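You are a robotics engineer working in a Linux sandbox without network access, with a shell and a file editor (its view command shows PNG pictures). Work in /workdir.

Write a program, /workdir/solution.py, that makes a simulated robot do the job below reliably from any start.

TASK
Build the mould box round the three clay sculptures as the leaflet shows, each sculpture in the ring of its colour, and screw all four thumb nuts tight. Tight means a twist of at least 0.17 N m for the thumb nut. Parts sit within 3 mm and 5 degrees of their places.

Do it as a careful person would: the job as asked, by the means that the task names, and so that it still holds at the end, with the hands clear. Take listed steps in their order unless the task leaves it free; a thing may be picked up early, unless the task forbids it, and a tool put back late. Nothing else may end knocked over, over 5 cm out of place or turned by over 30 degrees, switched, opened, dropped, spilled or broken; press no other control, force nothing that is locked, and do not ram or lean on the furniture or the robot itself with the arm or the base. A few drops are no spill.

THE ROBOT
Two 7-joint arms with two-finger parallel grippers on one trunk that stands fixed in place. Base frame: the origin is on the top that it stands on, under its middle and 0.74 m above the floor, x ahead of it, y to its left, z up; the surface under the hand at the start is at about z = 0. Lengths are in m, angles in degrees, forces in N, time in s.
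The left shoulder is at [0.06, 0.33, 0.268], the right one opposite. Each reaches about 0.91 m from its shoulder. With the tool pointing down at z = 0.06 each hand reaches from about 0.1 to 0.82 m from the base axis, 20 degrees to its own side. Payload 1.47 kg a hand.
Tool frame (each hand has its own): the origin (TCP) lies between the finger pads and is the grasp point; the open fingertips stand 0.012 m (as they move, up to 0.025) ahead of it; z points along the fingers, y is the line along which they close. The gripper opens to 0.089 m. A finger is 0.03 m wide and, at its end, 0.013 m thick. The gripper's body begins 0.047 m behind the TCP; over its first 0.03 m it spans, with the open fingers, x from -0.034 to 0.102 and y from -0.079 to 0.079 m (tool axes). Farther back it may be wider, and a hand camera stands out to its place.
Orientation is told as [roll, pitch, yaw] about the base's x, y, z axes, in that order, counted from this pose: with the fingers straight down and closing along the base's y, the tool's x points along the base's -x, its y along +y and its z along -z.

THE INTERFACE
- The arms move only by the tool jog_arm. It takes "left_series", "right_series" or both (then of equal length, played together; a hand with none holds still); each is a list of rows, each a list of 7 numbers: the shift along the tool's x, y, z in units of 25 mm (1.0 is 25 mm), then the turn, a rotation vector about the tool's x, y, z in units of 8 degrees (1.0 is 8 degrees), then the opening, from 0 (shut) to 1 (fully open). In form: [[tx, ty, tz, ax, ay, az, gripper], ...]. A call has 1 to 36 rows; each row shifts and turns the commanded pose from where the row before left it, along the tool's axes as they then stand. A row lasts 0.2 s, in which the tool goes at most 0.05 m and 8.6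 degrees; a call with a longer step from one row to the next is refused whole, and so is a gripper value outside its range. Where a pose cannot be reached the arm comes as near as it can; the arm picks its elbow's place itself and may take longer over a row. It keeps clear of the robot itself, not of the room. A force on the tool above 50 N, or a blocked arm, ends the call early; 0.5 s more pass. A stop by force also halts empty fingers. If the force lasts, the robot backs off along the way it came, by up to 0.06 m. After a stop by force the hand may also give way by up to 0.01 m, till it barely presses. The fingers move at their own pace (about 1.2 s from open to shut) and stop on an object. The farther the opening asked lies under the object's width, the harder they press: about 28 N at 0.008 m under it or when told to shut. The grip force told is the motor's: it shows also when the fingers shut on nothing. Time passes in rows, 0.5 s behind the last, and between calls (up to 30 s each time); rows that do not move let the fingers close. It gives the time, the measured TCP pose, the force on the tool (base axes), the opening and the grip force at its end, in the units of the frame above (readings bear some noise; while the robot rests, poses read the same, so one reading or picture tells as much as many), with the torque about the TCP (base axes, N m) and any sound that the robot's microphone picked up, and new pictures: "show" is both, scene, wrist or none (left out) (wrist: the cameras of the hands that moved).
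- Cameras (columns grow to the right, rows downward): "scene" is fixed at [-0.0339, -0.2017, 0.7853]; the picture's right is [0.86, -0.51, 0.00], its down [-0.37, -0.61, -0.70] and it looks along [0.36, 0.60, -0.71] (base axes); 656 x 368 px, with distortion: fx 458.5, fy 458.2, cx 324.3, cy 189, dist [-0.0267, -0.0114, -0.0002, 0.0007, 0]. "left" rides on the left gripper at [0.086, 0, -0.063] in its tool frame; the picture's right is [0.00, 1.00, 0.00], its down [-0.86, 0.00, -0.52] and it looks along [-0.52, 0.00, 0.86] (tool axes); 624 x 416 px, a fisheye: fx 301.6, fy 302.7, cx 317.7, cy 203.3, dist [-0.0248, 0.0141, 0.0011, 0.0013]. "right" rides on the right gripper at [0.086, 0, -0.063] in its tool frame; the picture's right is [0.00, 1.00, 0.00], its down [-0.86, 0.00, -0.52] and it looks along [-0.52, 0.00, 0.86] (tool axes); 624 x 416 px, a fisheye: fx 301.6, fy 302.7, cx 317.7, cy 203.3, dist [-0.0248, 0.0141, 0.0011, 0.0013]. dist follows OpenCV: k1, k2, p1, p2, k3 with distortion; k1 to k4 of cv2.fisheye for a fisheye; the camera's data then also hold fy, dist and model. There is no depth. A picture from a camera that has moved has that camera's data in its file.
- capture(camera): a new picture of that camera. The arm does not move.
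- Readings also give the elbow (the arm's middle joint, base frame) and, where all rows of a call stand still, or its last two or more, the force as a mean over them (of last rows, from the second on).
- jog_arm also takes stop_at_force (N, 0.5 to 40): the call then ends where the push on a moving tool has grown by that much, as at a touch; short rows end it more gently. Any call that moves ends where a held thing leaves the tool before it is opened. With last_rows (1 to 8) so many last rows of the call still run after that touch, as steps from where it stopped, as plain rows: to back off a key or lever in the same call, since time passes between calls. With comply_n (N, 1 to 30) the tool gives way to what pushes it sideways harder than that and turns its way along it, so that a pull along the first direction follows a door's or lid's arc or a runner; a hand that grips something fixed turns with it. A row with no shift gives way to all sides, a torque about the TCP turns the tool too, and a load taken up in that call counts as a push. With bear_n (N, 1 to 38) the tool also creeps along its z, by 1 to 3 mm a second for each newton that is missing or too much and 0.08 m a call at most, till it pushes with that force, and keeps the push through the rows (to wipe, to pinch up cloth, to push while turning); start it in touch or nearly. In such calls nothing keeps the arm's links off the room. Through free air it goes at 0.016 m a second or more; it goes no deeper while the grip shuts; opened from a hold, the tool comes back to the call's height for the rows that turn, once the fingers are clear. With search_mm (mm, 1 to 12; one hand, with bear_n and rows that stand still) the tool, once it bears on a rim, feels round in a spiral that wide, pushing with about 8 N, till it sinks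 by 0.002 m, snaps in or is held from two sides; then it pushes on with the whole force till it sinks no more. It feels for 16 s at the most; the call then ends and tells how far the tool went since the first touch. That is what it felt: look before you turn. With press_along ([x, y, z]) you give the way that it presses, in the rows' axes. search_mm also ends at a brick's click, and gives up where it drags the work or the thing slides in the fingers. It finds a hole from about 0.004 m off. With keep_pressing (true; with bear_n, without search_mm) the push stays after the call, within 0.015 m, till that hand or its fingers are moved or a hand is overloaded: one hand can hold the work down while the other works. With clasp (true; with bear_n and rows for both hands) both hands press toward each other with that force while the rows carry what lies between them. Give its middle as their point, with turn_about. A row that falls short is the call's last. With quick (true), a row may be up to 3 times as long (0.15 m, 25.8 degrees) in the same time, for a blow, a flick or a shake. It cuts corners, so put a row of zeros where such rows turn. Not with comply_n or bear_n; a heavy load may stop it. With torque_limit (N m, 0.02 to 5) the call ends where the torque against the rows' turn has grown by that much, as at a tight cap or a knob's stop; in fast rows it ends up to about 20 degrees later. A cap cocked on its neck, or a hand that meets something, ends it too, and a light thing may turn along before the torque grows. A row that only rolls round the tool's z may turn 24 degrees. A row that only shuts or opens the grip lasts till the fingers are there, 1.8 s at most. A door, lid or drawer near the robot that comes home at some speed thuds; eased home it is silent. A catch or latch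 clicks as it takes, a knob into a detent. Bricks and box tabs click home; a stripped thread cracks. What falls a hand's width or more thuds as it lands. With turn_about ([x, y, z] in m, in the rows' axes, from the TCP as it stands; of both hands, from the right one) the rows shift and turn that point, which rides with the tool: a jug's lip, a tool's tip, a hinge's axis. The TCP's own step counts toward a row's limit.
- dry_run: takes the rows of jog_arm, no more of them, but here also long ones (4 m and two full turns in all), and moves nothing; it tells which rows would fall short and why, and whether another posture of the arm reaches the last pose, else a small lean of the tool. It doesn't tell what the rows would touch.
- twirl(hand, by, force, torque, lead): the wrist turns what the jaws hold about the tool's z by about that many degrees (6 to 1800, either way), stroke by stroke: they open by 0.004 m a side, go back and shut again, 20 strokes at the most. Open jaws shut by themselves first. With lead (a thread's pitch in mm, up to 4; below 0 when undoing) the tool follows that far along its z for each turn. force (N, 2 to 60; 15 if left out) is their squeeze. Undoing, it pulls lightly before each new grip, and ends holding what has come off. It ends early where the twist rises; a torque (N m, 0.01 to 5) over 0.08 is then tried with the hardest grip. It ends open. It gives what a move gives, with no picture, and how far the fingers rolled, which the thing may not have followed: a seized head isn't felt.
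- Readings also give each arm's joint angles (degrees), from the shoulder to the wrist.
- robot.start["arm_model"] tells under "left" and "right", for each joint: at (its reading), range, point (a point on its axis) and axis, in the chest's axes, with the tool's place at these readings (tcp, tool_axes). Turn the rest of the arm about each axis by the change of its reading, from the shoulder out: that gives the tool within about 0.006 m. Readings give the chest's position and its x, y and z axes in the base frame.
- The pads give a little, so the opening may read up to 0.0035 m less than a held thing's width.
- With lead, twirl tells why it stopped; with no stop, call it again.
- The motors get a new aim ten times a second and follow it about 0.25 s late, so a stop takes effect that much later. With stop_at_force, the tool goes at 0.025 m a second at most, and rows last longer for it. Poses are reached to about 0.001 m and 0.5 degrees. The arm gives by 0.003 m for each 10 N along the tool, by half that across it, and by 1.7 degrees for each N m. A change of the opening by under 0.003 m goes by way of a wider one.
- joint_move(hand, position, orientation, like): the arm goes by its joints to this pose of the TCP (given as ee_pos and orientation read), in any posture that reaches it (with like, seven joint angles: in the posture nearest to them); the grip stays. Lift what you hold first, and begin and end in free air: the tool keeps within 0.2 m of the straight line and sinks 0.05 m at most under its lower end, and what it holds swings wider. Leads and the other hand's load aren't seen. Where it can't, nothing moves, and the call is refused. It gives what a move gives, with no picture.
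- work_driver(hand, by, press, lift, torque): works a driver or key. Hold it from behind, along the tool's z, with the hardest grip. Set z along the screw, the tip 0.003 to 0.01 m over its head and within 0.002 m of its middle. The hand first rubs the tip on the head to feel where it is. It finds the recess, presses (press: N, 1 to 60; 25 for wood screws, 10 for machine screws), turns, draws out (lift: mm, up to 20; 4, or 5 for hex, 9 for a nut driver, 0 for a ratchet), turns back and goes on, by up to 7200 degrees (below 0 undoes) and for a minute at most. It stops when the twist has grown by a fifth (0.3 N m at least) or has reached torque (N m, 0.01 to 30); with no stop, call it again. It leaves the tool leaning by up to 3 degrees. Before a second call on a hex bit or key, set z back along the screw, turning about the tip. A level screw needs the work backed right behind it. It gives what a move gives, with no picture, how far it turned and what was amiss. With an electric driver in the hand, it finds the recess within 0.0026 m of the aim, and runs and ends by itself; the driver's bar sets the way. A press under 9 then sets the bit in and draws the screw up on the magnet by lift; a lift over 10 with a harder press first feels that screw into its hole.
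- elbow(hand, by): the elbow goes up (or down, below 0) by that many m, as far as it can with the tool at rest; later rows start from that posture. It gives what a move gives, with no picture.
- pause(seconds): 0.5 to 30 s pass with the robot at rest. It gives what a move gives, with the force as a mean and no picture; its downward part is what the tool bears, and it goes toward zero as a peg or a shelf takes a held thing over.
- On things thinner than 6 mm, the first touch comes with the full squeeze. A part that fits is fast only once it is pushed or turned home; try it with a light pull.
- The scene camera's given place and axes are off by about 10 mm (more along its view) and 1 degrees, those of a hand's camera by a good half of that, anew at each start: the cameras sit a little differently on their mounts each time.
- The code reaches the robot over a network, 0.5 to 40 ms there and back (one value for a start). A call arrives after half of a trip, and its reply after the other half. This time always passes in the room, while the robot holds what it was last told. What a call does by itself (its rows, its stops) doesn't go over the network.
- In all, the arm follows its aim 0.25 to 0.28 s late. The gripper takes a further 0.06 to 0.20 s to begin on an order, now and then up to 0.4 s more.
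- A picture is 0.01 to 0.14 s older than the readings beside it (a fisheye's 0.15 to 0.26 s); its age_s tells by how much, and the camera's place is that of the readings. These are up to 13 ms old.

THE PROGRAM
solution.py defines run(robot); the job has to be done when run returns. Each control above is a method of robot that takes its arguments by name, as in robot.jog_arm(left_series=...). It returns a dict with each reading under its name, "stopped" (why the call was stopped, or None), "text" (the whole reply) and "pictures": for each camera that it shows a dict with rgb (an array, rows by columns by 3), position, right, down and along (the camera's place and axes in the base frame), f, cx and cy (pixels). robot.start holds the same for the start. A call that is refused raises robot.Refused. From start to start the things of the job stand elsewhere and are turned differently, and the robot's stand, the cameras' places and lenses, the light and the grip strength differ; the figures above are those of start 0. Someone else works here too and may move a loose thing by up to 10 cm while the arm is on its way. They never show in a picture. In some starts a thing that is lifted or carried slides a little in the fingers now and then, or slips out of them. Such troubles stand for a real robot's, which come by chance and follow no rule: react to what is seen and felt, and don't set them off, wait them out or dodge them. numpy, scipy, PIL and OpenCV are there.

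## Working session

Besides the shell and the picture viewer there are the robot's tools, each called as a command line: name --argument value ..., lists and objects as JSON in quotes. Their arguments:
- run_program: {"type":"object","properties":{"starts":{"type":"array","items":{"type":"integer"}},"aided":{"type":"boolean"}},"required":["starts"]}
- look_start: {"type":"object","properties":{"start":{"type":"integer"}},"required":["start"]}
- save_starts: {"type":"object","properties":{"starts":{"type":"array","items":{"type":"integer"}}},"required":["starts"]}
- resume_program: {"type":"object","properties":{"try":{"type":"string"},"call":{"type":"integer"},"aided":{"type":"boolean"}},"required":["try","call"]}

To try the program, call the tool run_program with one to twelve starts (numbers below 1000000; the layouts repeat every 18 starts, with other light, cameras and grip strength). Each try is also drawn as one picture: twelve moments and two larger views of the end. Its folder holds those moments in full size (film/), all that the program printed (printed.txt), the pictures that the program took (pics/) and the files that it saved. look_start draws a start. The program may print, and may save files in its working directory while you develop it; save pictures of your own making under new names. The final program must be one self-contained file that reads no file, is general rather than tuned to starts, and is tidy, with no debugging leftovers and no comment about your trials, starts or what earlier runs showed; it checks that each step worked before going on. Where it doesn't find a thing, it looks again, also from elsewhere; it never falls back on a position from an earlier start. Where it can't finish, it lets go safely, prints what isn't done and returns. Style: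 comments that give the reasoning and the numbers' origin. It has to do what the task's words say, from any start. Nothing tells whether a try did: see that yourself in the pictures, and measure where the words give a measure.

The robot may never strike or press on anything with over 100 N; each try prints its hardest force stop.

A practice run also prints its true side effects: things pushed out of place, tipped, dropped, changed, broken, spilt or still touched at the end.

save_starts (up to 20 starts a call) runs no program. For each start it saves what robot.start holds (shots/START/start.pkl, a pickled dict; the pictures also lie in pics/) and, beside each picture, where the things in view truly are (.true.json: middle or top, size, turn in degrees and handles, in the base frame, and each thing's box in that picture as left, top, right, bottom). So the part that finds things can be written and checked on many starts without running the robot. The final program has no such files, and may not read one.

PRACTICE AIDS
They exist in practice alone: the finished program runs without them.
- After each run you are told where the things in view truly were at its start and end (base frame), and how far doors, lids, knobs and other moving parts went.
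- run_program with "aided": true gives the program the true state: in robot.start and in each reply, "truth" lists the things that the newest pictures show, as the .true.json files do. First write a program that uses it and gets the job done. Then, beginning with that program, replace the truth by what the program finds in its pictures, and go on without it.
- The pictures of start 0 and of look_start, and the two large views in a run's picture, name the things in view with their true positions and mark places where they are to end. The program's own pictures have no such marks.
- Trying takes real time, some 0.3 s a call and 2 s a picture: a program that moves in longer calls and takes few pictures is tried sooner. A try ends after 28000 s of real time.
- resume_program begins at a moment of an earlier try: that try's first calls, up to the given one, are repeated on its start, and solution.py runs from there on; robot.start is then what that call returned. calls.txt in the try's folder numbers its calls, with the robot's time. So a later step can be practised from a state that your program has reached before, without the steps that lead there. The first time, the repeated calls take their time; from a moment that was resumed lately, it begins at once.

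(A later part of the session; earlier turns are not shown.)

```bash
cd /workdir/dev; ls -la . src; wc -l src/*; cat mk.sh; cat ed.py
```

```text
.:
total 256
drwxr-xr-x 4 agent agent  4096 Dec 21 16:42 .
drwxr-xr-x 9 agent agent  4096 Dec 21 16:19 ..
-rw-r--r-- 1 agent agent  2636 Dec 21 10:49 ba1.py
-rw-r--r-- 1 agent agent  2992 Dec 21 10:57 ba2.py
-rw-r--r-- 1 agent agent  2115 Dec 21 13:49 ba3.py
-rw-r--r-- 1 agent agent  2913 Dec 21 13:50 ba4.py
-rw-r--r-- 1 agent agent   347 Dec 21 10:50 cal1.pkl
-rw-r--r-- 1 agent agent   364 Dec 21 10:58 cal2.pkl
-rwxr-xr-x 1 agent agent   180 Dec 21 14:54 cfg.sh
-rw-r--r-- 1 agent agent  2039 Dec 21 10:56 col.py
-rw-r--r-- 1 agent agent  2504 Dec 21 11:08 devlib.py
-rw-r--r-- 1 agent agent  1038 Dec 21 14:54 drops.py
-rw-r--r-- 1 agent agent 16706 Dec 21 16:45 e1.py
-rw-r--r-- 1 agent agent  1771 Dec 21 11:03 e2.py
-rw-r--r-- 1 agent agent  7086 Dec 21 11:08 e3.py
-rw-r--r-- 1 agent agent  4338 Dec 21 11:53 e4.py
-rw-r--r-- 1 agent agent  1704 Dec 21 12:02 e5.py
-rw-r--r-- 1 agent agent   972 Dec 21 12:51 e6.py
-rw-r--r-- 1 agent agent   439 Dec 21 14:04 ed.py
-rwxr-xr-x 1 agent agent   313 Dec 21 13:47 ev.sh
-rwxr-xr-x 1 agent agent   551 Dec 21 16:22 ev2.sh
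-rw-r--r-- 1 agent agent  2083 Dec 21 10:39 geo.py
-rw-r--r-- 1 agent agent  3070 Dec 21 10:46 lib0.py
-rwxr-xr-x 1 agent agent   146 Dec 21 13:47 ln.sh
-rw-r--r-- 1 agent agent   600 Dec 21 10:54 meas.py
-rwxr-xr-x 1 agent agent   159 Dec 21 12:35 mk.sh
-rw-r--r-- 1 agent agent   630 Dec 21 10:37 mont.py
-rw-r--r-- 1 agent agent  1333 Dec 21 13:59 mounts.pkl
-rw-r--r-- 1 agent agent  2519 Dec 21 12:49 pf.py
-rw-r--r-- 1 agent agent   909 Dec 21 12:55 pf2.py
-rw-r--r-- 1 agent agent   885 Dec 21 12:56 pf3.py
-rw-r--r-- 1 agent agent   997 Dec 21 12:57 pf4.py
-rw-r--r-- 1 agent agent   942 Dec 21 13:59 pf5.py
-rw-r--r-- 1 agent agent   423 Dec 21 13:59 recal.py
-rw-r--r-- 1 agent agent  5661 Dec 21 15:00 spy.py
drwxr-xr-x 2 agent agent  4096 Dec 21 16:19 src
drwxr-xr-x 2 agent agent  4096 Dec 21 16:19 src_015
-rw-r--r-- 1 agent agent   599 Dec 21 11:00 t1.py
-rw-r--r-- 1 agent agent   349 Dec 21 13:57 t10.py
-rw-r--r-- 1 agent agent   940 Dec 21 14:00 t11.py
-rw-r--r-- 1 agent agent  2124 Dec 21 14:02 t12.py
-rw-r--r-- 1 agent agent   649 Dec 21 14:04 t13.py
-rw-r--r-- 1 agent agent  1042 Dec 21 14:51 t14.py
-rw-r--r-- 1 agent agent  1851 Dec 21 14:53 t15.py
-rw-r--r-- 1 agent agent  1945 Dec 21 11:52 t2.py
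-rw-r--r-- 1 agent agent   824 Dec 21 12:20 t3.py
-rw-r--r-- 1 agent agent   974 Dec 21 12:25 t4.py
-rw-r--r-- 1 agent agent  1203 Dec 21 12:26 t5.py
-rw-r--r-- 1 agent agent  1270 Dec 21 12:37 t6.py
-rw-r--r-- 1 agent agent   783 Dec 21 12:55 t7.py
-rw-r--r-- 1 agent agent   468 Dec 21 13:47 t8.py
-rw-r--r-- 1 agent agent   683 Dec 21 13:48 t9.py
-rw-r--r-- 1 agent agent  2921 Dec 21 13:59 vt.py
-rw-r--r-- 1 agent agent   548 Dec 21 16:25 w.py
-rw-r--r-- 1 agent agent   870 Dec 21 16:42 w2.py
-rw-r--r-- 1 agent agent   264 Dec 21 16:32 w3.py
-rw-r--r-- 1 agent agent  1568 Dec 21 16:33 x1.py

src:
total 116
drwxr-xr-x 2 agent agent  4096 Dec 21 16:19 .
drwxr-xr-x 4 agent agent  4096 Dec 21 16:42 ..
-rw-r--r-- 1 agent agent  4828 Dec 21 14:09 a_geom.py
-rw-r--r-- 1 agent agent 15017 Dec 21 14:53 b_kit.py
-rw-r--r-- 1 agent agent 20714 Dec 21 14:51 c_view.py
-rw-r--r-- 1 agent agent 12936 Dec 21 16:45 d_hand.py
-rw-r--r-- 1 agent agent  4396 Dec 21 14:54 e_plan.py
-rw-r--r-- 1 agent agent  9636 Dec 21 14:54 f_scene.py
-rw-r--r-- 1 agent agent 21111 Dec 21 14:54 g_job.py
  145 src/a_geom.py
  307 src/b_kit.py
  406 src/c_view.py
  268 src/d_hand.py
   87 src/e_plan.py
  184 src/f_scene.py
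  415 src/g_job.py
 1812 total
#!/bin/bash
# mk.sh [dev files...] : no argument = clean build
cd /workdir/dev; cat src/[a-g]_*.py "$@" > ../solution.py; python3 -m py_compile ../solution.py
def sub(f,a,b,n=1):
    f=f if '.' in f else __import__('glob').glob(f'/workdir/dev/src/{f}_*.py')[0]
    s=open(f).read(); assert s.count(a)>=1,(f,a); assert n==0 or s.count(a)==1,('many',f,a); open(f,'w').write(s.replace(a,b))
def between(f,a,b,new):
    f=f if '.' in f else __import__('glob').glob(f'/workdir/dev/src/{f}_*.py')[0]
    s=open(f).read(); i=s.index(a); j=s.index(b,i) if b else len(s); open(f,'w').write(s[:i]+new+s[j:])
```

```bash
cd /workdir/dev; cat e1.py
```

```text
from ed import *
# ---- arm model
between('d','    def wrist(self','    def line_up(','''    def forearm(self, tools):
        """About where the wrist joint is and which way the forearm runs, with the
        elbow up, for each of an array of tool poses."""
        z = tools[..., :3, 2]
        behind = wrist = tools[..., :3, 3] - WRIST_BEHIND * z
        for _ in range(3):
            reach = wrist - self.shoulder
            span = norm(reach)
            corner = np.arccos(np.clip((span ** 2 + FOREARM ** 2 - UPPER_ARM ** 2) / (2 * span * FOREARM), -1, 1))
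            slope = (np.arcsin(reach[..., 2] / span) - corner - FOREARM_BEND)[..., None]
            way = unit(reach * (1, 1, 0)) * np.cos(slope) + Z * np.sin(slope)
            wrist = behind - WRIST_ASIDE * unit(way - z * np.sum(way * z, -1)[..., None])
        return wrist, way

    def wrist(self, tool):
        return self.forearm(tool)[0]

    def strain(self, tools):
        """How awkward each of an array of tool poses is; infinite if hopeless."""
        def angle(v, toward, zero):
            return np.degrees(np.arctan2(np.sum(v * toward, -1), np.sum(v * zero, -1)))

        y, z = tools[..., :3, 1], tools[..., :3, 2]
        wrist, forearm = self.forearm(tools)
        span, outward = norm(wrist - self.shoulder), unit((wrist - self.shoulder) * (1, 1, 0))
        radial = unit((tools[..., :3, 3] - self.shoulder) * (1, 1, 0))
        lean = np.degrees(np.arccos(np.clip(-z[..., 2], -1, 1)))
        roll = np.degrees(np.arcsin(np.abs(y[..., 2]).clip(0, 1)))
        twist = np.abs(angle(y, radial, np.cross(radial, Z)))
        # In line with the forearm the wrist flips over, so the tool has to pass that by.
        out, beside = angle(z, outward, -Z), np.degrees(np.arcsin(np.abs(np.cross(outward, z)[..., 2])))
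        bend = np.hypot(np.maximum(angle(forearm, outward, -Z) - out, 0), beside * 25 / np.maximum(out, 25))
        cost = (lean / 6 + roll / 3 + twist / 90 + np.maximum(twist - 125, 0) / 8 + np.maximum(22 - bend, 0) / 2
                + np.maximum(160 - span, 0) / 6 + np.maximum(span - 590, 0) / 8)
        lowest = (tools[..., 2, :3] @ HAND_CORNERS.T).min(-1) + tools[..., 2, 3]
        return np.where((roll < 30) & (twist < 165) & (bend > 11) & (span > 112) & (span < 640)
                        & (lean < 92) & (lowest > 7) & (wrist[..., 0] < FARTHEST_WRIST), cost, np.inf)

    def unwind(self):
        """Brings an arm that has flipped its wrist or elbow back to the usual posture."""
        joints = self.read("joint angles")
        if abs(joints[2]) > 110 or joints[5] < -10:
            self.follow(straight(self.aim, raised(self.aim, 320)))
            x, y, z = (self.shoulder * (1, 1, 0) + (330, 0, 380)) / 1000
            self.note(self.robot.joint_move(hand=self.side, position=[x, y, z], orientation=[0, 0, 180],
                                            like=[0, -20, 0, 100, 0, 90, 0]))
            self.aim = self.pose

''')
sub('a','''HAND_POINTS = np''','''HAND_CORNERS = np.vstack([corners(box) for box in HAND_BODY + [HAND_CAMERA]])
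HAND_POINTS = np''')
sub('d','''        fine[:, 0] += np.clip''','''        if min(norm(a[4:]), norm(b[4:]), norm(change[4:])) > 20:
            # From one strong lean to another by way of upright, lest the wrist flip.
            fine[:, 4:] = np.outer(np.maximum(1 - 2 * shares, 0), a[4:]) + np.outer(np.maximum(2 * shares - 1, 0), b[4:])
        fine[:, 0] += np.clip''')
# ---- room
between('e','    CLUTTER = 80.0','        self.heights, self.wrist','''    CLUTTER = 80.0                           # things that are not ours may stand this high
    BERTH = 125.0                            # the upright hand's radius, with room to spare

    def __init__(self, points, strange, backdrop, wrist):
        grid = self.ORIGIN + self.CELL * np.moveaxis(np.indices(self.SHAPE), 0, -1)
        self.strange = np.zeros(self.SHAPE, np.uint8)
        self.strange[self.cells(strange)] = 1
        self.strange = cv2.dilate(self.strange, np.ones((9, 9), np.uint8))
''')
between('e','            body, wrist = apply','        return self.known','''            body, wrist = apply(tool, HAND_POINTS) - 6 * Z, self.wrist(tool)
            if wrist[2] < 220:
                body = np.vstack([body, wrist + WRIST_POINTS])
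            low = body[body[:, 2] < self.CLUTTER]
            self.known[key] = (self.FINGER_COSTS[self.margins_kept(fingers)]
                               + self.BODY_COSTS[self.margins_kept(body)]
                               + np.max((self.CLUTTER - low[:, 2]) * (1 + 6 * self.strange[self.cells(low)]),
                                        initial=0) / 24)
''')
between('e','def transfers(','    # Clearance is the dear','''def transfers(hand, room, kind, grasps, start, seats):
    """Yields (cost, grasp, seat) for taking a part from `start` to one of the
    seats in one of the grasps, the easiest first."""
    picks = start @ np.array([grasp.tool for grasp in grasps]).reshape(-1, 4, 4)
    strains = hand.strain(picks)
    usable = [i for i in np.flatnonzero(np.isfinite(strains))
              if len(seats) < 100 or np.isfinite(room.tightness(picks[i], grasps[i]))]
    if not (usable and seats):
        return
    grasps, picks = [grasps[i] for i in usable], picks[usable]
    places = np.array([place_of(seat) for seat in seats])[:, None] @ np.array([grasp.tool for grasp in grasps])
    turning = 1 - np.sum(places[..., :3, 0] * picks[..., :3, 0], -1)
    costs = (strains[usable] + hand.strain(places) + turning / 3
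             + [grasp.cost for grasp in grasps] + [[seat.cost] for seat in seats])
''')
between('e','    waiting = []','            return\n        cost','''    waiting = []
    for t, g in zip(*np.unravel_index(np.argsort(costs, axis=None), costs.shape)):
        while waiting and waiting[0][0] <= costs[t, g]:
            cost, best_g, best_t = heapq.heappop(waiting)
            yield cost, grasps[best_g], seats[best_t]
        if np.isinf(costs[t, g]):
''')
sub('e','''            heapq.heappush(waiting, (cost, g, t))''','''            heapq.heappush(waiting, (cost, g, t))
    for cost, g, t in sorted(waiting):
        yield cost, grasps[g], seats[t]''')
sub('e','''        if np.isinf(costs[t, g]):
            return
''','''        if np.isinf(costs[t, g]):
            break
''')
s=open('src/f_scene.py').read(); i=s.index('# A place for a part'); j=s.index('def table_seats'); blk=s[i:j]; open('src/f_scene.py','w').write(s[:i].rstrip()+'\n\n\n'+s[j:])
blk=blk.replace('"carrier offset lead")','"carrier offset lead cost", defaults=[0])')
sub('e','class Room:',blk+'class Room:')
# ---- kit: stable attitudes, stalk colour
sub('b','def __init__(self, name, colour, profile, grasps, coloured','def __init__(self, name, colour, profile, grasps, tilts, coloured')
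sub('b','''        self.coloured, self.bore = coloured, bore
        self.ends = [lathe(end) for end in (foot, stalk) if end]''','''        self.tilts, self.coloured, self.bore = tilts, coloured, bore
        self.ends = [(cue, lathe(end)) for cue, end in (("step", foot), ("stalk", stalk)) if end]''')
sub('b','found += [("step", *silhouette(end, eye, spacing)) for end in self.ends]','found += [(cue, *silhouette(end, eye, spacing)) for cue, end in self.ends]')
sub('b','are narrower parts at its ends."""','are narrower parts at its ends.\n    `tilts` are those at which it comes to rest on a flat."""')
sub('b','''    period = 360               # turn about its own z after which the outline repeats
''','''    period = 360               # turn about its own z after which the outline repeats
    tilts = ()
''')
sub('b','round_pinches(12, 27.5, [9, 6, 3]), coloured','round_pinches(12, 27.5, [9, 6, 3]), (0, 97), coloured')
sub('b','round_pinches(14, 33.5, [10, 7, 4]), stalk','round_pinches(14, 33.5, [10, 7, 4]), (0, 90, 136), stalk')
sub('b','round_pinches(33, 51, [13, 8]), foot','round_pinches(33, 51, [13, 8]), (0, 80, 180), foot')
sub('b','[7.5, 4.5, 2], 7), foot','[7.5, 4.5, 2], 7), (0, 90, 180), foot')
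sub('b','round_pinches(50, 39, [11, 6]), foot','round_pinches(50, 39, [11, 6]), (76, 180), foot')
sub('b','round_pinches(29, 16, [8, 4, 1]), coloured','round_pinches(29, 16, [8, 4, 1]), (90, 180), coloured')
sub('c','''    "yellow": lambda''','''    "stalk": lambda a, b, v: ramp(a, 0.1, -0.12) * ramp(b, -0.08, -0.25),
    "yellow": lambda''')
# ---- fit: colour cues must agree too
sub('c','''        own, seen, across = [np.zeros((0, 3))], [np.zeros((0, 2))], [np.zeros((0, 2))]
        self.view, self.visible = view, 0''','''        own, seen, across, by_colour = [np.zeros((0, 3))], [np.zeros((0, 2))], [np.zeros((0, 2))], []
        self.view, self.visible, self.coloured = view, 0, 0''')
sub('c','''                across.append(way[found])
''','''                across.append(way[found])
                by_colour += [cue in COLOURS] * found.sum()
                self.coloured += (cue in COLOURS) * these.sum()
''')
sub('c','''        # The points of one thing share''','''        self.by_colour = np.array(by_colour, bool)
        # The points of one thing share''')
between('c','    agree = [np.sum(','def best_of','''    agree = [np.abs(s.misses(moved(change))) < 1.2 for s in sightings]
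    # A wrong pose can look right from one side, so most pictures have to agree;
    # and there are steps of brightness everywhere, so the colours have to agree too.
    shares = [these.sum() / s.visible for these, s in zip(agree, sightings) if s.visible >= 20]
    coloured = sum(these[s.by_colour].sum() + 1 for these, s in zip(agree, sightings))
    support = min(sum(these.sum() for these in agree) / visible, statistics.median_low(shares or [1]),
                  coloured / sum(s.coloured + 1 for s in sightings) + 0.15)
    return Fit(moved(change), support, visible)


''')
sub('c','np.mgrid[-30:645:CELL','np.mgrid[-105:645:CELL')
between('c','    axes = np.vstack([directions(60)','def fit_held','''
    def placed(T):
        """A trial in this attitude, and the same set down on the floor."""
        T = shifted(T, middle - apply(T, kind.middle))
        return T, shifted(T, (floor - apply(T, kind.surface[::5])[:, 2].min()) * Z)

    def likeliest(trials, count, spread):
        trials = sorted(trials, key=lambda T: -outline_score(near[:3], kind, T))[:count]
        fits = [fit(near[:4], alone(kind), T, known, spread, (12, 8, 5, 3)) for T in trials]
        return sorted(fits, key=lambda f: -f.support)

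    trials = []
    for axis, yaw in itertools.product([*directions(60), *circle(1, 0, 18)], range(0, kind.period or 1, 15)):
        T, resting = placed(pointing(axis) @ pose(yaw=yaw))
        trials += [T, resting] if abs(resting[2, 3] - T[2, 3]) < 20 else [T]
    turns = [A @ B for A in kind.alike for B in (np.eye(4), half_turn(X, kind.middle[2]))]
    fits = [fit(views, alone(kind), f.pose @ A, known, ANYHOW, (4, 3, 2))
            for f in likeliest(trials, 16, ANYHOW)[:3] for A in turns]
    for tilt in kind.tilts:
        yaws = range(0, 360 if tilt % 180 else 1, 20)
        best = likeliest([placed(pose(yaw=yaw) @ pose(axes=turn(tilt * X)))[1] for yaw in yaws], 18, ON_TABLE)[0]
        fits.append(fit(views, alone(kind), best.pose, known, ON_TABLE, (4, 3, 2)))
    return fits


''')
# ---- scene
between('f','def table_seats','class Thing:','''def table_seats(kind, T, spots, lift=0, cost=0):
    """Seats `lift` over the table at these spots, with the part tilted as at T and turned any way."""
    T = shifted(T, -apply(T, kind.middle) * (1, 1, 0) + (lift - apply(T, kind.surface)[:, 2].min()) * Z)
    return [Seat(None, pose(spot, yaw) @ T, 0, cost) for spot in spots for yaw in range(0, 360, 30)]


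''')
sub('f','''        self.views = []
''','''        self.bare, self.strange = None, np.zeros((0, 3))
''')
between('f','    def room(self','    def floor','''    def room(self, part=None):
        """The room for handling a part, whose own spot counts as within the kit."""
        things = [apply(T, kind.surface) for kind, T in self.others(part or ())]
        spot = [apply(place_of(part), part.kind.surface) * (1, 1, 0)] if part and part.known else []
        return Room(np.vstack([self.fixed, *things, *spot]), self.strange, self.backdrop, self.wrist)

''')
sub('f','''        self.views = views
''','')
sub('f','''posts[:, 1].mean()])
''','''posts[:, 1].mean()])
        # What is neither bare table nor close to a thing of ours is strange.
        spots, room = Table.SPOTS.reshape(-1, 3), self.room()
        self.bare = (Table(views).layer("bare", 0) > 0.6).ravel()
        strange = ~self.bare & (room.grown[2][room.cells(spots)] < 4)
        self.strange = spots[ndimage.binary_opening(strange.reshape(Table.SPOTS.shape[:2]), np.ones((3, 3))).ravel()]
''')
between('f','        def doubt(T):','    def free_spots','''        def doubt(T):
            """A part lies on something, mostly as on a flat, and seldom far off."""
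            points = apply(T, kind.surface[::3])
            gap = np.min(points[:, 2] - room.height(points))
            askew = min((abs(tilt_of(T) - tilt) for tilt in kind.tilts), default=0) > 0.1
            return min(abs(gap), 6) / 50 + 0.07 * askew + max(norm(T[:3, 3] - near) - 250, 0) / 1500

        # The leaflet has pictures of all parts, in their colours.
        lumps = [middle for middle in Table(views).lumps(kind, known) if self.backdrop(middle) < 40]
        fits = []
        for middle in sorted(lumps, key=lambda p: norm(p - near))[:5]:
            fits += fits_anyhow(views, kind, middle, np.median(room.height(middle + circle(6, 0))), known)
            if best_of(fits, doubt).support > 0.7:
                break
        found = best_of(fits, doubt)
        if found.support - doubt(found.pose) < GOOD_SUPPORT - 0.1:
            return False
        if kind.period:
            part.put(min((found.pose @ A for A in kind.same), key=lambda T: round(tilt_of(T) / 30)))
        else:
            part.put(shifted(pointing(found.pose[:3, 2]), found.pose[:3, 3]))
        return True

''')
between('f','    def free_spots',None,'''    def free_spots(self, part, room):
        """Bare places on the table with space round them, nearest to the part first."""
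        spots = Table.SPOTS.reshape(-1, 3)
        free = self.bare & (room.height(spots) == 0) & ~room.away[room.cells(spots)]
        free = np.pad(np.uint8(free).reshape(Table.SPOTS.shape[:2]), 1)
        space = cv2.distanceTransform(free, cv2.DIST_L2, 3)[1:-1, 1:-1].ravel() * Table.CELL
        wide = np.flatnonzero((space > part.kind.size / 2 + 12) & (spots[:, 0] > 70))
        chosen = []
        for spot in spots[wide[np.argsort(norm(spots[wide] - part.last_seen) - 3 * np.minimum(space[wide], 70))]]:
            if len(chosen) < 16 and all(norm(spot - other) > 45 for other in chosen):
                chosen.append(spot)
        return chosen

    def holders(self, part):
        """Seats for the part in the free slots of the rack and holes of the tray."""
        kind = part.kind
        if isinstance(kind, WallKind):
            stand, lead, fitting = self.rack, SLOT, (kind, LONG_WALL)
        else:
            stand, lead, fitting = self.tray, STEM, (kind,) if kind in (FUNNEL, PIN) else ()
        taken = [t.offset[:3, 3] for t in self.things if t.carrier is stand and t is not part]
        return [Seat(stand, T @ A, lead) for held, T in stand.kind.holds for A in kind.same
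                if stand.known and held in fitting and all(norm(T[:3, 3] - at) > 10 for at in taken)]

    def rests(self, part, spots):
        """Places to put a part down and grip it anew: those where it will stand
        upright, and those where it only gets nearer to that."""
        kind, upright, halfway = part.kind, self.holders(part), []
        if isinstance(kind, WallKind):
            on_end = pose((-40, 0, kind.surface[:, 0].max()), axes=turn(90 * Y))
            halfway = [Seat(self.rack, seat.offset @ on_end @ A, SLOT)
                       for seat in upright[::len(kind.same)] for A in kind.same]
        elif kind.period:
            upright += [seat for A in kind.same for seat in table_seats(kind, A, spots)]
        # A round part rights itself from a slight tilt and a slight height, which
        # is as near as the leaning hand may get. Funnel and pin stand badly on a flat.
        for tilt, (slant, lift) in itertools.product(kind.tilts, ((0, 0), (0, 6), (8, 6), (0, 12), (15, 6), (12, 12))):
            seats = table_seats(kind, pose(axes=turn((tilt + slant) * X)), spots, lift, (slant + lift) / 2)
            if tilt == 0:
                upright += seats
            elif tilt < tilt_of(place_of(part)) + 10:
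                halfway += seats
        return upright, halfway
''')
```

```bash
cd /workdir/dev; cat src/a_geom.py src/b_kit.py
```

```text
import collections
import functools
import heapq
import itertools
import statistics

import cv2
import numpy as np
from scipy import fft, ndimage
from scipy.spatial.transform import Rotation

X, Y, Z = np.eye(3)


# ---------------------------------------------------------------- geometry

def turn(vector):
    """Rotation matrix of a rotation vector in degrees."""
    return cv2.Rodrigues(np.radians(np.asarray(vector, float)))[0]


def turn_vector(matrix):
    return Rotation.from_matrix(matrix).as_rotvec(degrees=True)


def pose(place=(0, 0, 0), yaw=0.0, axes=None):
    """4 x 4 pose from a place and either a yaw or a rotation matrix."""
    T = np.eye(4)
    T[:3, :3] = turn(yaw * Z) if axes is None else axes
    T[:3, 3] = place
    return T


def inverse(T):
    return pose(-T[:3, :3].T @ T[:3, 3], axes=T[:3, :3].T)


def apply(T, points):
    return np.asarray(points, float) @ T[:3, :3].T + T[:3, 3]


def shifted(T, by):
    return pose(T[:3, 3] + by, axes=T[:3, :3])


def yaw_of(T):
    return np.degrees(np.arctan2(T[1, 0], T[0, 0]))


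def wrap(angle, period=360):
    return (angle + period / 2) % period - period / 2


def norm(v):
    return np.sqrt(np.einsum("...i,...i", v, v))


def unit(v):
    return v / (norm(v)[..., None] + 1e-12)


def angle_between(a, b):
    return np.degrees(np.arccos(np.clip(unit(a) @ unit(b), -1, 1)))


def tilt_of(T):
    return angle_between(Z, T[:3, 2])


def pointing(axis):
    """The pose whose z is `axis` and whose x is level."""
    x = unit(np.cross(Z, axis) + 1e-6 * X)
    return pose(axes=np.c_[x, np.cross(axis, x), axis])


def directions(n):
    """n directions spread evenly over the sphere, by the golden angle."""
    z, a = np.linspace(1, -1, n), 2.39996 * np.arange(n)
    return np.c_[np.sqrt(1 - z * z) * np.cos(a), np.sqrt(1 - z * z) * np.sin(a), z]


def circle(radius, z, n=24, at=(0, 0)):
    a = np.linspace(0, 2 * np.pi, n, endpoint=False)
    return np.c_[at[0] + radius * np.cos(a), at[1] + radius * np.sin(a), np.full(n, z)]


def lathe(profile, n=24):
    """Points of a round body from its (radius, height) pairs."""
    return np.vstack([circle(r, z, n) for r, z in profile])


def corners(box, inset=(0, 0, 0)):
    """The eight corners of a box given as (low corner, high corner)."""
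    return np.array(list(itertools.product(*zip(np.add(box[0], inset), np.subtract(box[1], inset)))), float)


def along_loop(loop, spacing, shares=None):
    """Points about `spacing` apart on a closed polygon, with its direction at
    each. The sides get them by their lengths, or by the given shares."""
    sides = np.roll(loop, -1, axis=0) - loop
    shares = norm(sides) if shares is None else shares
    ends = np.cumsum(shares)
    n = int(np.clip(norm(sides).sum() / spacing, 24, 240))
    s = (np.arange(n) + 0.5) * ends[-1] / n
    i = np.searchsorted(ends, s)
    return loop[i] + sides[i] * (1 - (ends[i] - s) / shares[i])[:, None], unit(sides[i])


def silhouette(points, eye, spacing):
    """Outline of the convex body round `points` as seen from `eye`: points on
    it, and at each the outward direction square to the line of sight."""
    ahead = unit(points.mean(0) - eye)
    side = unit(np.cross(ahead, [0.31, 0.87, 0.38]))
    rays = points - eye
    flat = np.c_[rays @ side, rays @ np.cross(ahead, side)] / (rays @ ahead)[:, None]
    hull = cv2.convexHull(np.float32(flat * 1000), returnPoints=False).ravel()
    # Short sides get more than their share: the ends of a wall seen edge-on matter most.
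    on, way = along_loop(points[hull], spacing, np.sqrt(norm(np.roll(flat[hull], -1, axis=0) - flat[hull])))
    out = unit(np.cross(way, on - eye))
    return on, out * np.sign(np.sum(out * (on - points.mean(0))))


def crosses(box, start, ends, margin=0.0):
    """Which of the segments from `start` to `ends` pass through the box."""
    way = ends - start
    way = np.where(np.abs(way) < 1e-9, 1e-9, way)
    a = (np.array(box[0]) - margin - start) / way
    b = (np.array(box[1]) + margin - start) / way
    enter, leave = np.minimum(a, b).max(-1), np.maximum(a, b).min(-1)
    return (enter < leave) & (enter < 1) & (leave > 0)


def box_surface(box, spacing=2.5):
    low, high = np.array(box, float)
    lines = [np.linspace(a, b, int((b - a) / spacing) + 2) for a, b in zip(low, high)]
    grid = np.stack(np.meshgrid(*lines), -1).reshape(-1, 3)
    return grid[((grid == low) | (grid == high)).any(1)]


def lathe_surface(profile, spacing=2.5):
    """Points all over a round body, with its two ends closed."""
    line = np.array([(0, profile[0][1]), *profile, (0, profile[-1][1])], float)
    fine = [a + (b - a) * t for a, b in zip(line, line[1:])
            for t in np.linspace(0, 1, int(norm(b - a) / spacing) + 2)]
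    return np.vstack([circle(r, z, int(2 * np.pi * r / spacing) + 4) for r, z in fine])


# ---------------------------------------------------------------- the gripper

FULL_OPENING = 89.0
DOWN = np.diag([-1.0, 1.0, -1.0])      # tool axes at orientation zero
CAMERA_PLACE = np.array([86.0, 0, -63])
CAMERA_AXIS = unit(np.array([-0.52, 0, 0.86]))
# Boxes in the tool frame, measured from the side with the other hand's camera.
HAND_BODY = [((-27, -52, -150), (27, 52, -45)),         # motor housing
             ((-9, -85, -90), (9, 85, -44)),            # knuckles
             ((-58, -18, -120), (-27, 18, -75))]        # box on its back
HAND_CAMERA = ((27, -16, -125), (108, 16, -58))


def fingertip(opening):
    """How far the fingertips stand ahead of the TCP. They swing on 55 mm links,
    from 12 mm when open to 24.3 mm when shut."""
    return np.sqrt(55 ** 2 - (opening / 2 - 9) ** 2) - 30


def finger_boxes(opening, width=None):
    """Fingers and their links; with `width`, all they sweep in closing on it."""
    width = opening if width is None else width
    tip, boxes = fingertip(width), []
    for x, outer, z0, z1 in ((15.5, 14, tip - 50, tip), (14, 33, tip - 78, tip - 46)):
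        boxes.append(((-x, width / 2, z0), (x, opening / 2 + outer, z1)))
        boxes.append(((-x, -opening / 2 - outer, z0), (x, -width / 2, z1)))
    return boxes


@functools.lru_cache(maxsize=None)
def finger_points(opening, width):
    return np.vstack([box_surface(box, 5) for box in finger_boxes(opening, width)])


HAND_POINTS = np.vstack([box_surface(box, 11) for box in HAND_BODY + [HAND_CAMERA]]
                        + [lathe_surface([(48, -290), (48, -150)], 16)])


# ---------------------------------------------------------------- the kit
# Sizes are the kit's own, measured with the calibrated hand camera. Each part's
# origin is the middle of its underside.

PLATE_TOP = 14.0
ROD_TOP = 114.0
ROD_RADIUS = 2.5
# Each rod with the turn that points its post's two grooves along the walls.
RODS = {(-78, -52): 0, (78, -52): 90, (78, 52): 180, (-78, 52): -90}
POST_TOP = PLATE_TOP + 80
FRAME_TOP = POST_TOP + 8
PEG_HEIGHT = 10.0
# Ring colour: its middle (where the peg is) and its radius.
RINGS = {"red": ((-38, 2), 23.35), "orange": ((16, -20), 15.33), "brown": ((42, 22), 15.33)}
RING_HEIGHT = 14.2
FUNNEL_HOLE, PIN_HOLE = (52, -26), (-52, 26)
STEM = 20.0                # funnel and pin reach this far below the frame's top
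THREAD = 4.5               # height above the frame at which a nut meets the thread
PITCH = 0.8                # M5
SLOT = 12.0                # depth of the rack's slots

# `tool` is the hand's pose in the part's frame, `opening` the gap it comes with.
Grasp = collections.namedtuple("Grasp", "tool width opening cost")


def pinches(middles, axes, width, reaches, play, cost=0.0):
    """Grasps that close along `axes` on a part `width` thick at `middles`, from
    every side, with the fingertips going `reaches` past that point. The first
    reach is the firmest; `play` is the gap left beside each finger."""
    grasps = []
    for middle, y, (rank, reach), angle in itertools.product(
            middles, axes, enumerate(reaches), np.arange(0, 360, 7.5)):
        z = turn(angle * y) @ (X if abs(y[2]) > 0.5 else -Z)
        tool = pose(middle + (reach - fingertip(width)) * z, axes=np.c_[np.cross(y, z), y, z])
        grasps.append(Grasp(tool, width, min(width + 2 * play, FULL_OPENING), cost + rank))
    return grasps


def round_pinches(height, width, reaches, play=8):
    return pinches([(0, 0, height)], circle(1, 0, 24), width, reaches, play)


def rough_pinches(kind, T):
    """Grasps from any side on a part that lies at T, good only for moving it aside."""
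    points, grasps = apply(T, kind.surface), []
    middle = points.mean(0)
    depth = min(middle[2] - points[:, 2].min() - 3, 10)
    for y in circle(1, 0, 24):
        along = (points - middle) @ y
        if np.ptp(along) < 75:
            grasps += pinches([middle + (along.min() + along.max()) / 2 * y], [y], round(np.ptp(along)),
                              [depth, depth / 2, 0], 5)
    return [grasp._replace(tool=inverse(T) @ grasp.tool) for grasp in grasps]


def half_turn(axis, height):
    """The pose that turns a part over about a level axis at this height."""
    return pose((0, 0, 2 * height), axes=turn(180 * unit(axis)))


def edge(points, way, eye):
    """Points of an edge running along `way`, and the direction across it."""
    return points, unit(np.cross(way, points - eye))


def rim(at, radius, z, eye, n):
    return edge(circle(radius, z, n, at), np.cross(Z, circle(1, 0, n)), eye)


class Kind:
    """A sort of thing. `body` is the convex hull of what shows in its colour,
    a little inset for bevelled edges; `surface` is all of it, and `blocks` are
    boxes that hide what lies behind it."""

    same = [np.eye(4)]         # turns that leave it just as it was
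    alike = [np.eye(4)]        # turns that leave only its outline as it was
    period = 360               # turn about its own z after which the outline repeats

    def __init__(self, name, colour, body, surface, grasps=(), blocks=None):
        self.name, self.colour, self.body, self.surface = name, colour, body, surface
        self.grasps = grasps
        self.blocks = blocks or [(surface.min(0), surface.max(0))]
        self.middle = (body.min(0) + body.max(0)) / 2
        self.size = norm(np.ptp(surface, axis=0))

    def outline(self, eye, spacing):
        return silhouette(self.body, eye, spacing)

    def features(self, eye, spacing):
        """What a picture from `eye` should show, as (cue, points, across)."""
        return [(self.colour, *self.outline(eye, spacing))]


class RoundKind(Kind):
    """`profile` is the main part, as (radius, height); it shows the kind's colour
    between the heights `coloured`. `foot` and `stalk` are narrower parts at its ends."""

    same = [pose(yaw=yaw) for yaw in range(0, 360, 15)]
    period = 0

    def __init__(self, name, colour, profile, grasps, coloured=(-1, 99), foot=(), stalk=(), bore=0):
        self.shape = np.array([*foot, *profile, *stalk])
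        super().__init__(name, colour, lathe(profile), lathe_surface(self.shape), grasps)
        self.coloured, self.bore = coloured, bore
        self.ends = [lathe(end) for end in (foot, stalk) if end]

    def features(self, eye, spacing):
        on, out = self.outline(eye, spacing)
        plain = (on[:, 2] < self.coloured[0]) | (on[:, 2] > self.coloured[1])
        found = [(self.colour, on[~plain], out[~plain]), ("step", on[plain], out[plain])]
        found += [("step", *silhouette(end, eye, spacing)) for end in self.ends]
        for z, side in zip(self.shape[[0, -1], 1], (-1, 1)):
            if self.bore and side * unit(eye - z * Z)[2] > 0.5:
                found.append(("step", *rim((0, 0), self.bore, z, eye, 12)))
        shown = [self.shows(points, eye) for _, points, _ in found]
        return [(cue, points[these], out[these]) for (cue, points, out), these in zip(found, shown)]

    def shows(self, points, eye):
        """Which of its own points the part does not hide."""
        rays = points[:, None] + unit(eye - points)[:, None] * np.arange(2, self.size, 2)[:, None]
        radius = np.interp(rays[..., 2], self.shape[:, 1], self.shape[:, 0], 0, 0)
        return (norm(rays[..., :2]) > radius - 0.5).all(1)


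class PostKind(Kind):
    """A post has a groove, 5.4 wide and 5 deep, in its +x and its +y face."""

    same = [np.eye(4), half_turn(X + Y, 40)]
    alike = [pose(yaw=yaw) for yaw in (0, 90, 180, 270)]
    period = 90

    def __init__(self):
        box, axes = ((-11, -11, 0), (11, 11, 80)), [X, Y, -X, -Y]
        grasps = (pinches([(0, 0, 64)], axes, 22, [14, 8, 3], 7)
                  + pinches([(0, 0, z) for z in (48, 32, 16)], axes, 22, [8, 3], 7, 3))
        super().__init__("corner post", "dark", corners(box, (0.2, 0.2, 0.35)), box_surface(box), grasps)

    def features(self, eye, spacing):
        found = super().features(eye, spacing)
        ends = [z for z, faces in ((0, eye[2] < -20), (80, eye[2] > 100)) if faces]
        for out, side in ((X, Y), (Y, X)):
            lips = [11 * out + s * side for s in (-2.7, 2.7)]
            if unit(eye - self.middle - 11 * out) @ out > 0.35:
                points = np.array([lip + z * Z for lip in lips for z in range(8, 80, 8)])
                found.append(("step", *edge(points, Z, eye)))
            for z in ends:
                flanks = np.array([lip - depth * out + z * Z for lip in lips for depth in (1.5, 2.5, 3.5)])
                floor = np.array([6 * out + s * side + z * Z for s in (-1.5, 0, 1.5)])
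                found += [("step", *edge(flanks, out, eye)), ("step", *edge(floor, side, eye))]
        return found


class WallKind(Kind):
    """Walls are pinched by their faces; one that lies flat, across its edges."""

    same = [np.eye(4), pose(yaw=180), half_turn(X, 40), half_turn(Y, 40)]
    period = 180

    def __init__(self, name, colour, length):
        box, faces, end = ((-length / 2, -2.5, 0), (length / 2, 2.5, 80)), [Y, -Y], length / 2 - 14
        grasps = pinches([(0, 0, 70)], faces, 5, [12], 8)
        grasps += pinches([(x, 0, z) for x in (-24, 24) for z in (70, 10)] + [(0, 0, 10)], faces, 5, [12], 8, 3)
        grasps += pinches([(x, 0, z) for x in (-end, end) for z in (66, 14)], faces, 5, [10], 8, 6)
        grasps += pinches([(x, 0, 40) for x in (-end, 0, end)], [Z, -Z], 80, [4, 1.5, -0.5], 8, 8)
        super().__init__(name, colour, corners(box, (0.6, 0.08, 0.2)), box_surface(box), grasps)


class FrameKind(Kind):
    """The clamp frame also shows the edges of its window and of its holes."""

    alike = [np.eye(4), pose(yaw=180)]
    period = 180
    WINDOW = np.array([(-66, -40), (-66, 14), (-40, 14), (-40, 40),
                       (66, 40), (66, -14), (38, -14), (38, -40)], float)
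    HOLES = {FUNNEL_HOLE: 6.0, PIN_HOLE: 3.5, **{rod: 3.3 for rod in RODS}}

    def __init__(self):
        bars = [((-90, -64, 0), (90, -40, 8)), ((-90, 40, 0), (90, 64, 8)),
                ((-90, -40, 0), (-66, 40, 8)), ((66, -40, 0), (90, 40, 8)),
                ((-66, 14, 0), (-40, 40, 8)), ((38, -40, 0), (66, -14, 8))]
        grasps = pinches([(0, 52, 4), (0, -52, 4)], [Y, -Y], 24, [6, 2], 9)
        grasps += pinches([(78, 13, 4), (-78, -13, 4)], [X, -X], 24, [6, 2], 9, 5)
        super().__init__("clamp frame", "pink", corners(((-90, -64, 0), (90, 64, 8))),
                         np.vstack([box_surface(bar) for bar in bars]), grasps, bars)

    def outline(self, eye, spacing):
        outer, outer_out = silhouette(self.body, eye, spacing)
        on, way = along_loop(np.c_[self.WINDOW, np.zeros(8)], spacing)
        out = np.cross(way, Z)
        # A window side that faces the eye ends at its far edge, others at the near one.
        on[:, 2] = 8 * ((np.sum(out * (eye - on), axis=1) > 0) != (eye[2] > 4))
        return np.vstack([outer, on]), np.vstack([outer_out, out])

    def features(self, eye, spacing):
        return super().features(eye, spacing) + [
            ("step", *rim(at, radius, 8 * (eye[2] > 4), eye, 8 if at in RODS else 32))
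            for at, radius in self.HOLES.items()]


class BaseKind(Kind):
    """The base shows its plate's upper edge, the rods and the rings."""

    alike = [np.eye(4), pose(yaw=180)]
    period = 180
    EDGE = np.array([(-1, -1, 0), (1, -1, 0), (1, 1, 0), (-1, 1, 0)]) * (103, 76.85, 0)

    def __init__(self):
        plate = ((-103, -77, 0), (103, 77, PLATE_TOP))
        rods = [((x - 2.5, y - 2.5, PLATE_TOP), (x + 2.5, y + 2.5, ROD_TOP)) for x, y in RODS]
        pegs = [((x - 3, y - 3, PLATE_TOP), (x + 3, y + 3, PLATE_TOP + PEG_HEIGHT))
                for (x, y), _ in RINGS.values()]
        super().__init__("base", "steel", corners(plate),
                         np.vstack([box_surface(box) for box in [plate] + rods + pegs]), blocks=[plate])

    def outline(self, eye, spacing):
        on, way = along_loop(self.EDGE, spacing)
        out = np.cross(way, Z)
        # The edge is chamfered, so it shows lower on the sides that face away.
        on[:, 2] = PLATE_TOP - np.where(np.sum(out * (eye - on), axis=1) > 0, 0.25, 1.2)
        return on, out

    def features(self, eye, spacing):
        on, out = self.outline(eye, spacing)
        rods = np.array([(x, y, z) for x, y in RODS for z in np.arange(ROD_TOP - 2, 25, -4)])
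        return ([("step", *edge(on, np.cross(Z, out), eye)), ("rod", *edge(rods, Z, eye))]
                + [("ring", *rim(at, radius, RING_HEIGHT, eye, 32)) for at, radius in RINGS.values()])


class StandKind(Kind):
    """A wooden stand. It is found by the parts that it `holds`, as (kind, pose)."""

    def __init__(self, name, boxes, holds):
        surface = np.vstack([box_surface(box) for box in boxes])
        super().__init__(name, None, surface, surface, blocks=boxes)
        self.holds = holds

    def features(self, eye, spacing):
        return []


BASE, FRAME, POST = BaseKind(), FrameKind(), PostKind()
SHORT_WALL = WallKind("short wall", "amber", 91)
LONG_WALL = WallKind("long wall", "blue", 143)
ACORN = RoundKind("acorn", "tan",
                  [(10.5, 0.5), (13.2, 4.5), (13.8, 11), (13.1, 17), (12.4, 22), (10.5, 27), (8.4, 31.2),
                   (4.4, 35), (0.5, 37.7)], round_pinches(12, 27.5, [9, 6, 3]), coloured=(15, 99))
PUMPKIN = RoundKind("pumpkin", "orange",
                    [(9.5, 0.4), (13.4, 4), (15.9, 8), (16.7, 14), (15.1, 20), (11.4, 24), (8, 25.2)],
                    round_pinches(14, 33.5, [10, 7, 4]), stalk=[(2.6, 26.2), (2.5, 33)])
COTTAGE = RoundKind("cottage", "red", [(26.1, 31.4), (25.7, 36), (24.1, 42), (19, 48), (9, 55)],
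                    round_pinches(33, 51, [13, 8]), foot=[(20, 0), (20.5, 8), (19, 20), (16, 31)])
NUT = RoundKind("thumb nut", "yellow", [(11.8, 4.7), (12, 6), (12, 12.6), (11.5, 14)],
                round_pinches(9.5, 24.5, [7.5, 4.5, 2], 7), foot=[(6.5, 0), (6.5, 4.6)], bore=2.4)
FUNNEL = RoundKind("funnel", "yellow", [(7.9, 18.8), (13, 31), (17.8, 41.2), (18.2, 48), (18.4, 54.1)],
                   round_pinches(50, 39, [11, 6]), foot=[(5.3, 0), (5.3, 18.7)])
PIN = RoundKind("depth pin", "green", [(6.8, 20), (7.7, 21.5), (7.8, 36), (6.2, 38.1)],
                round_pinches(29, 16, [8, 4, 1]), coloured=(0, 37), foot=[(2, 0), (2.9, 1.2), (2.9, 19.9)])

TRAY = StandKind("tray", [((-100, -90, 0), (100, 90, 8)), ((-50, -80, 8), (-20, -50, 30)), ((32, -78, 8), (58, -52, 30))],
                 [(POST, pose((x, 65, 8))) for x in (-78, -26, 26, 78)]
                 + [(NUT, pose((x, 2, 8))) for x in (-84, -27, 30, 87)]
                 + [(FUNNEL, pose((-34.5, -64.5, 12))), (PIN, pose((45.5, -64.5, 12)))])
RACK = StandKind("rack", [((-86, -79, 0), (86, 79, 17))],
                 [(kind, pose((0, y, 5))) for kind, y in
                  ((SHORT_WALL, -63), (SHORT_WALL, -21), (LONG_WALL, 21), (LONG_WALL, 63))])
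TRESTLE = StandKind("trestle", [((-34, -66, 0), (-22, 66, 14)), ((22, -66, 0), (34, 66, 14))],
                    [(FRAME, pose((0, 0, 14)))])
```

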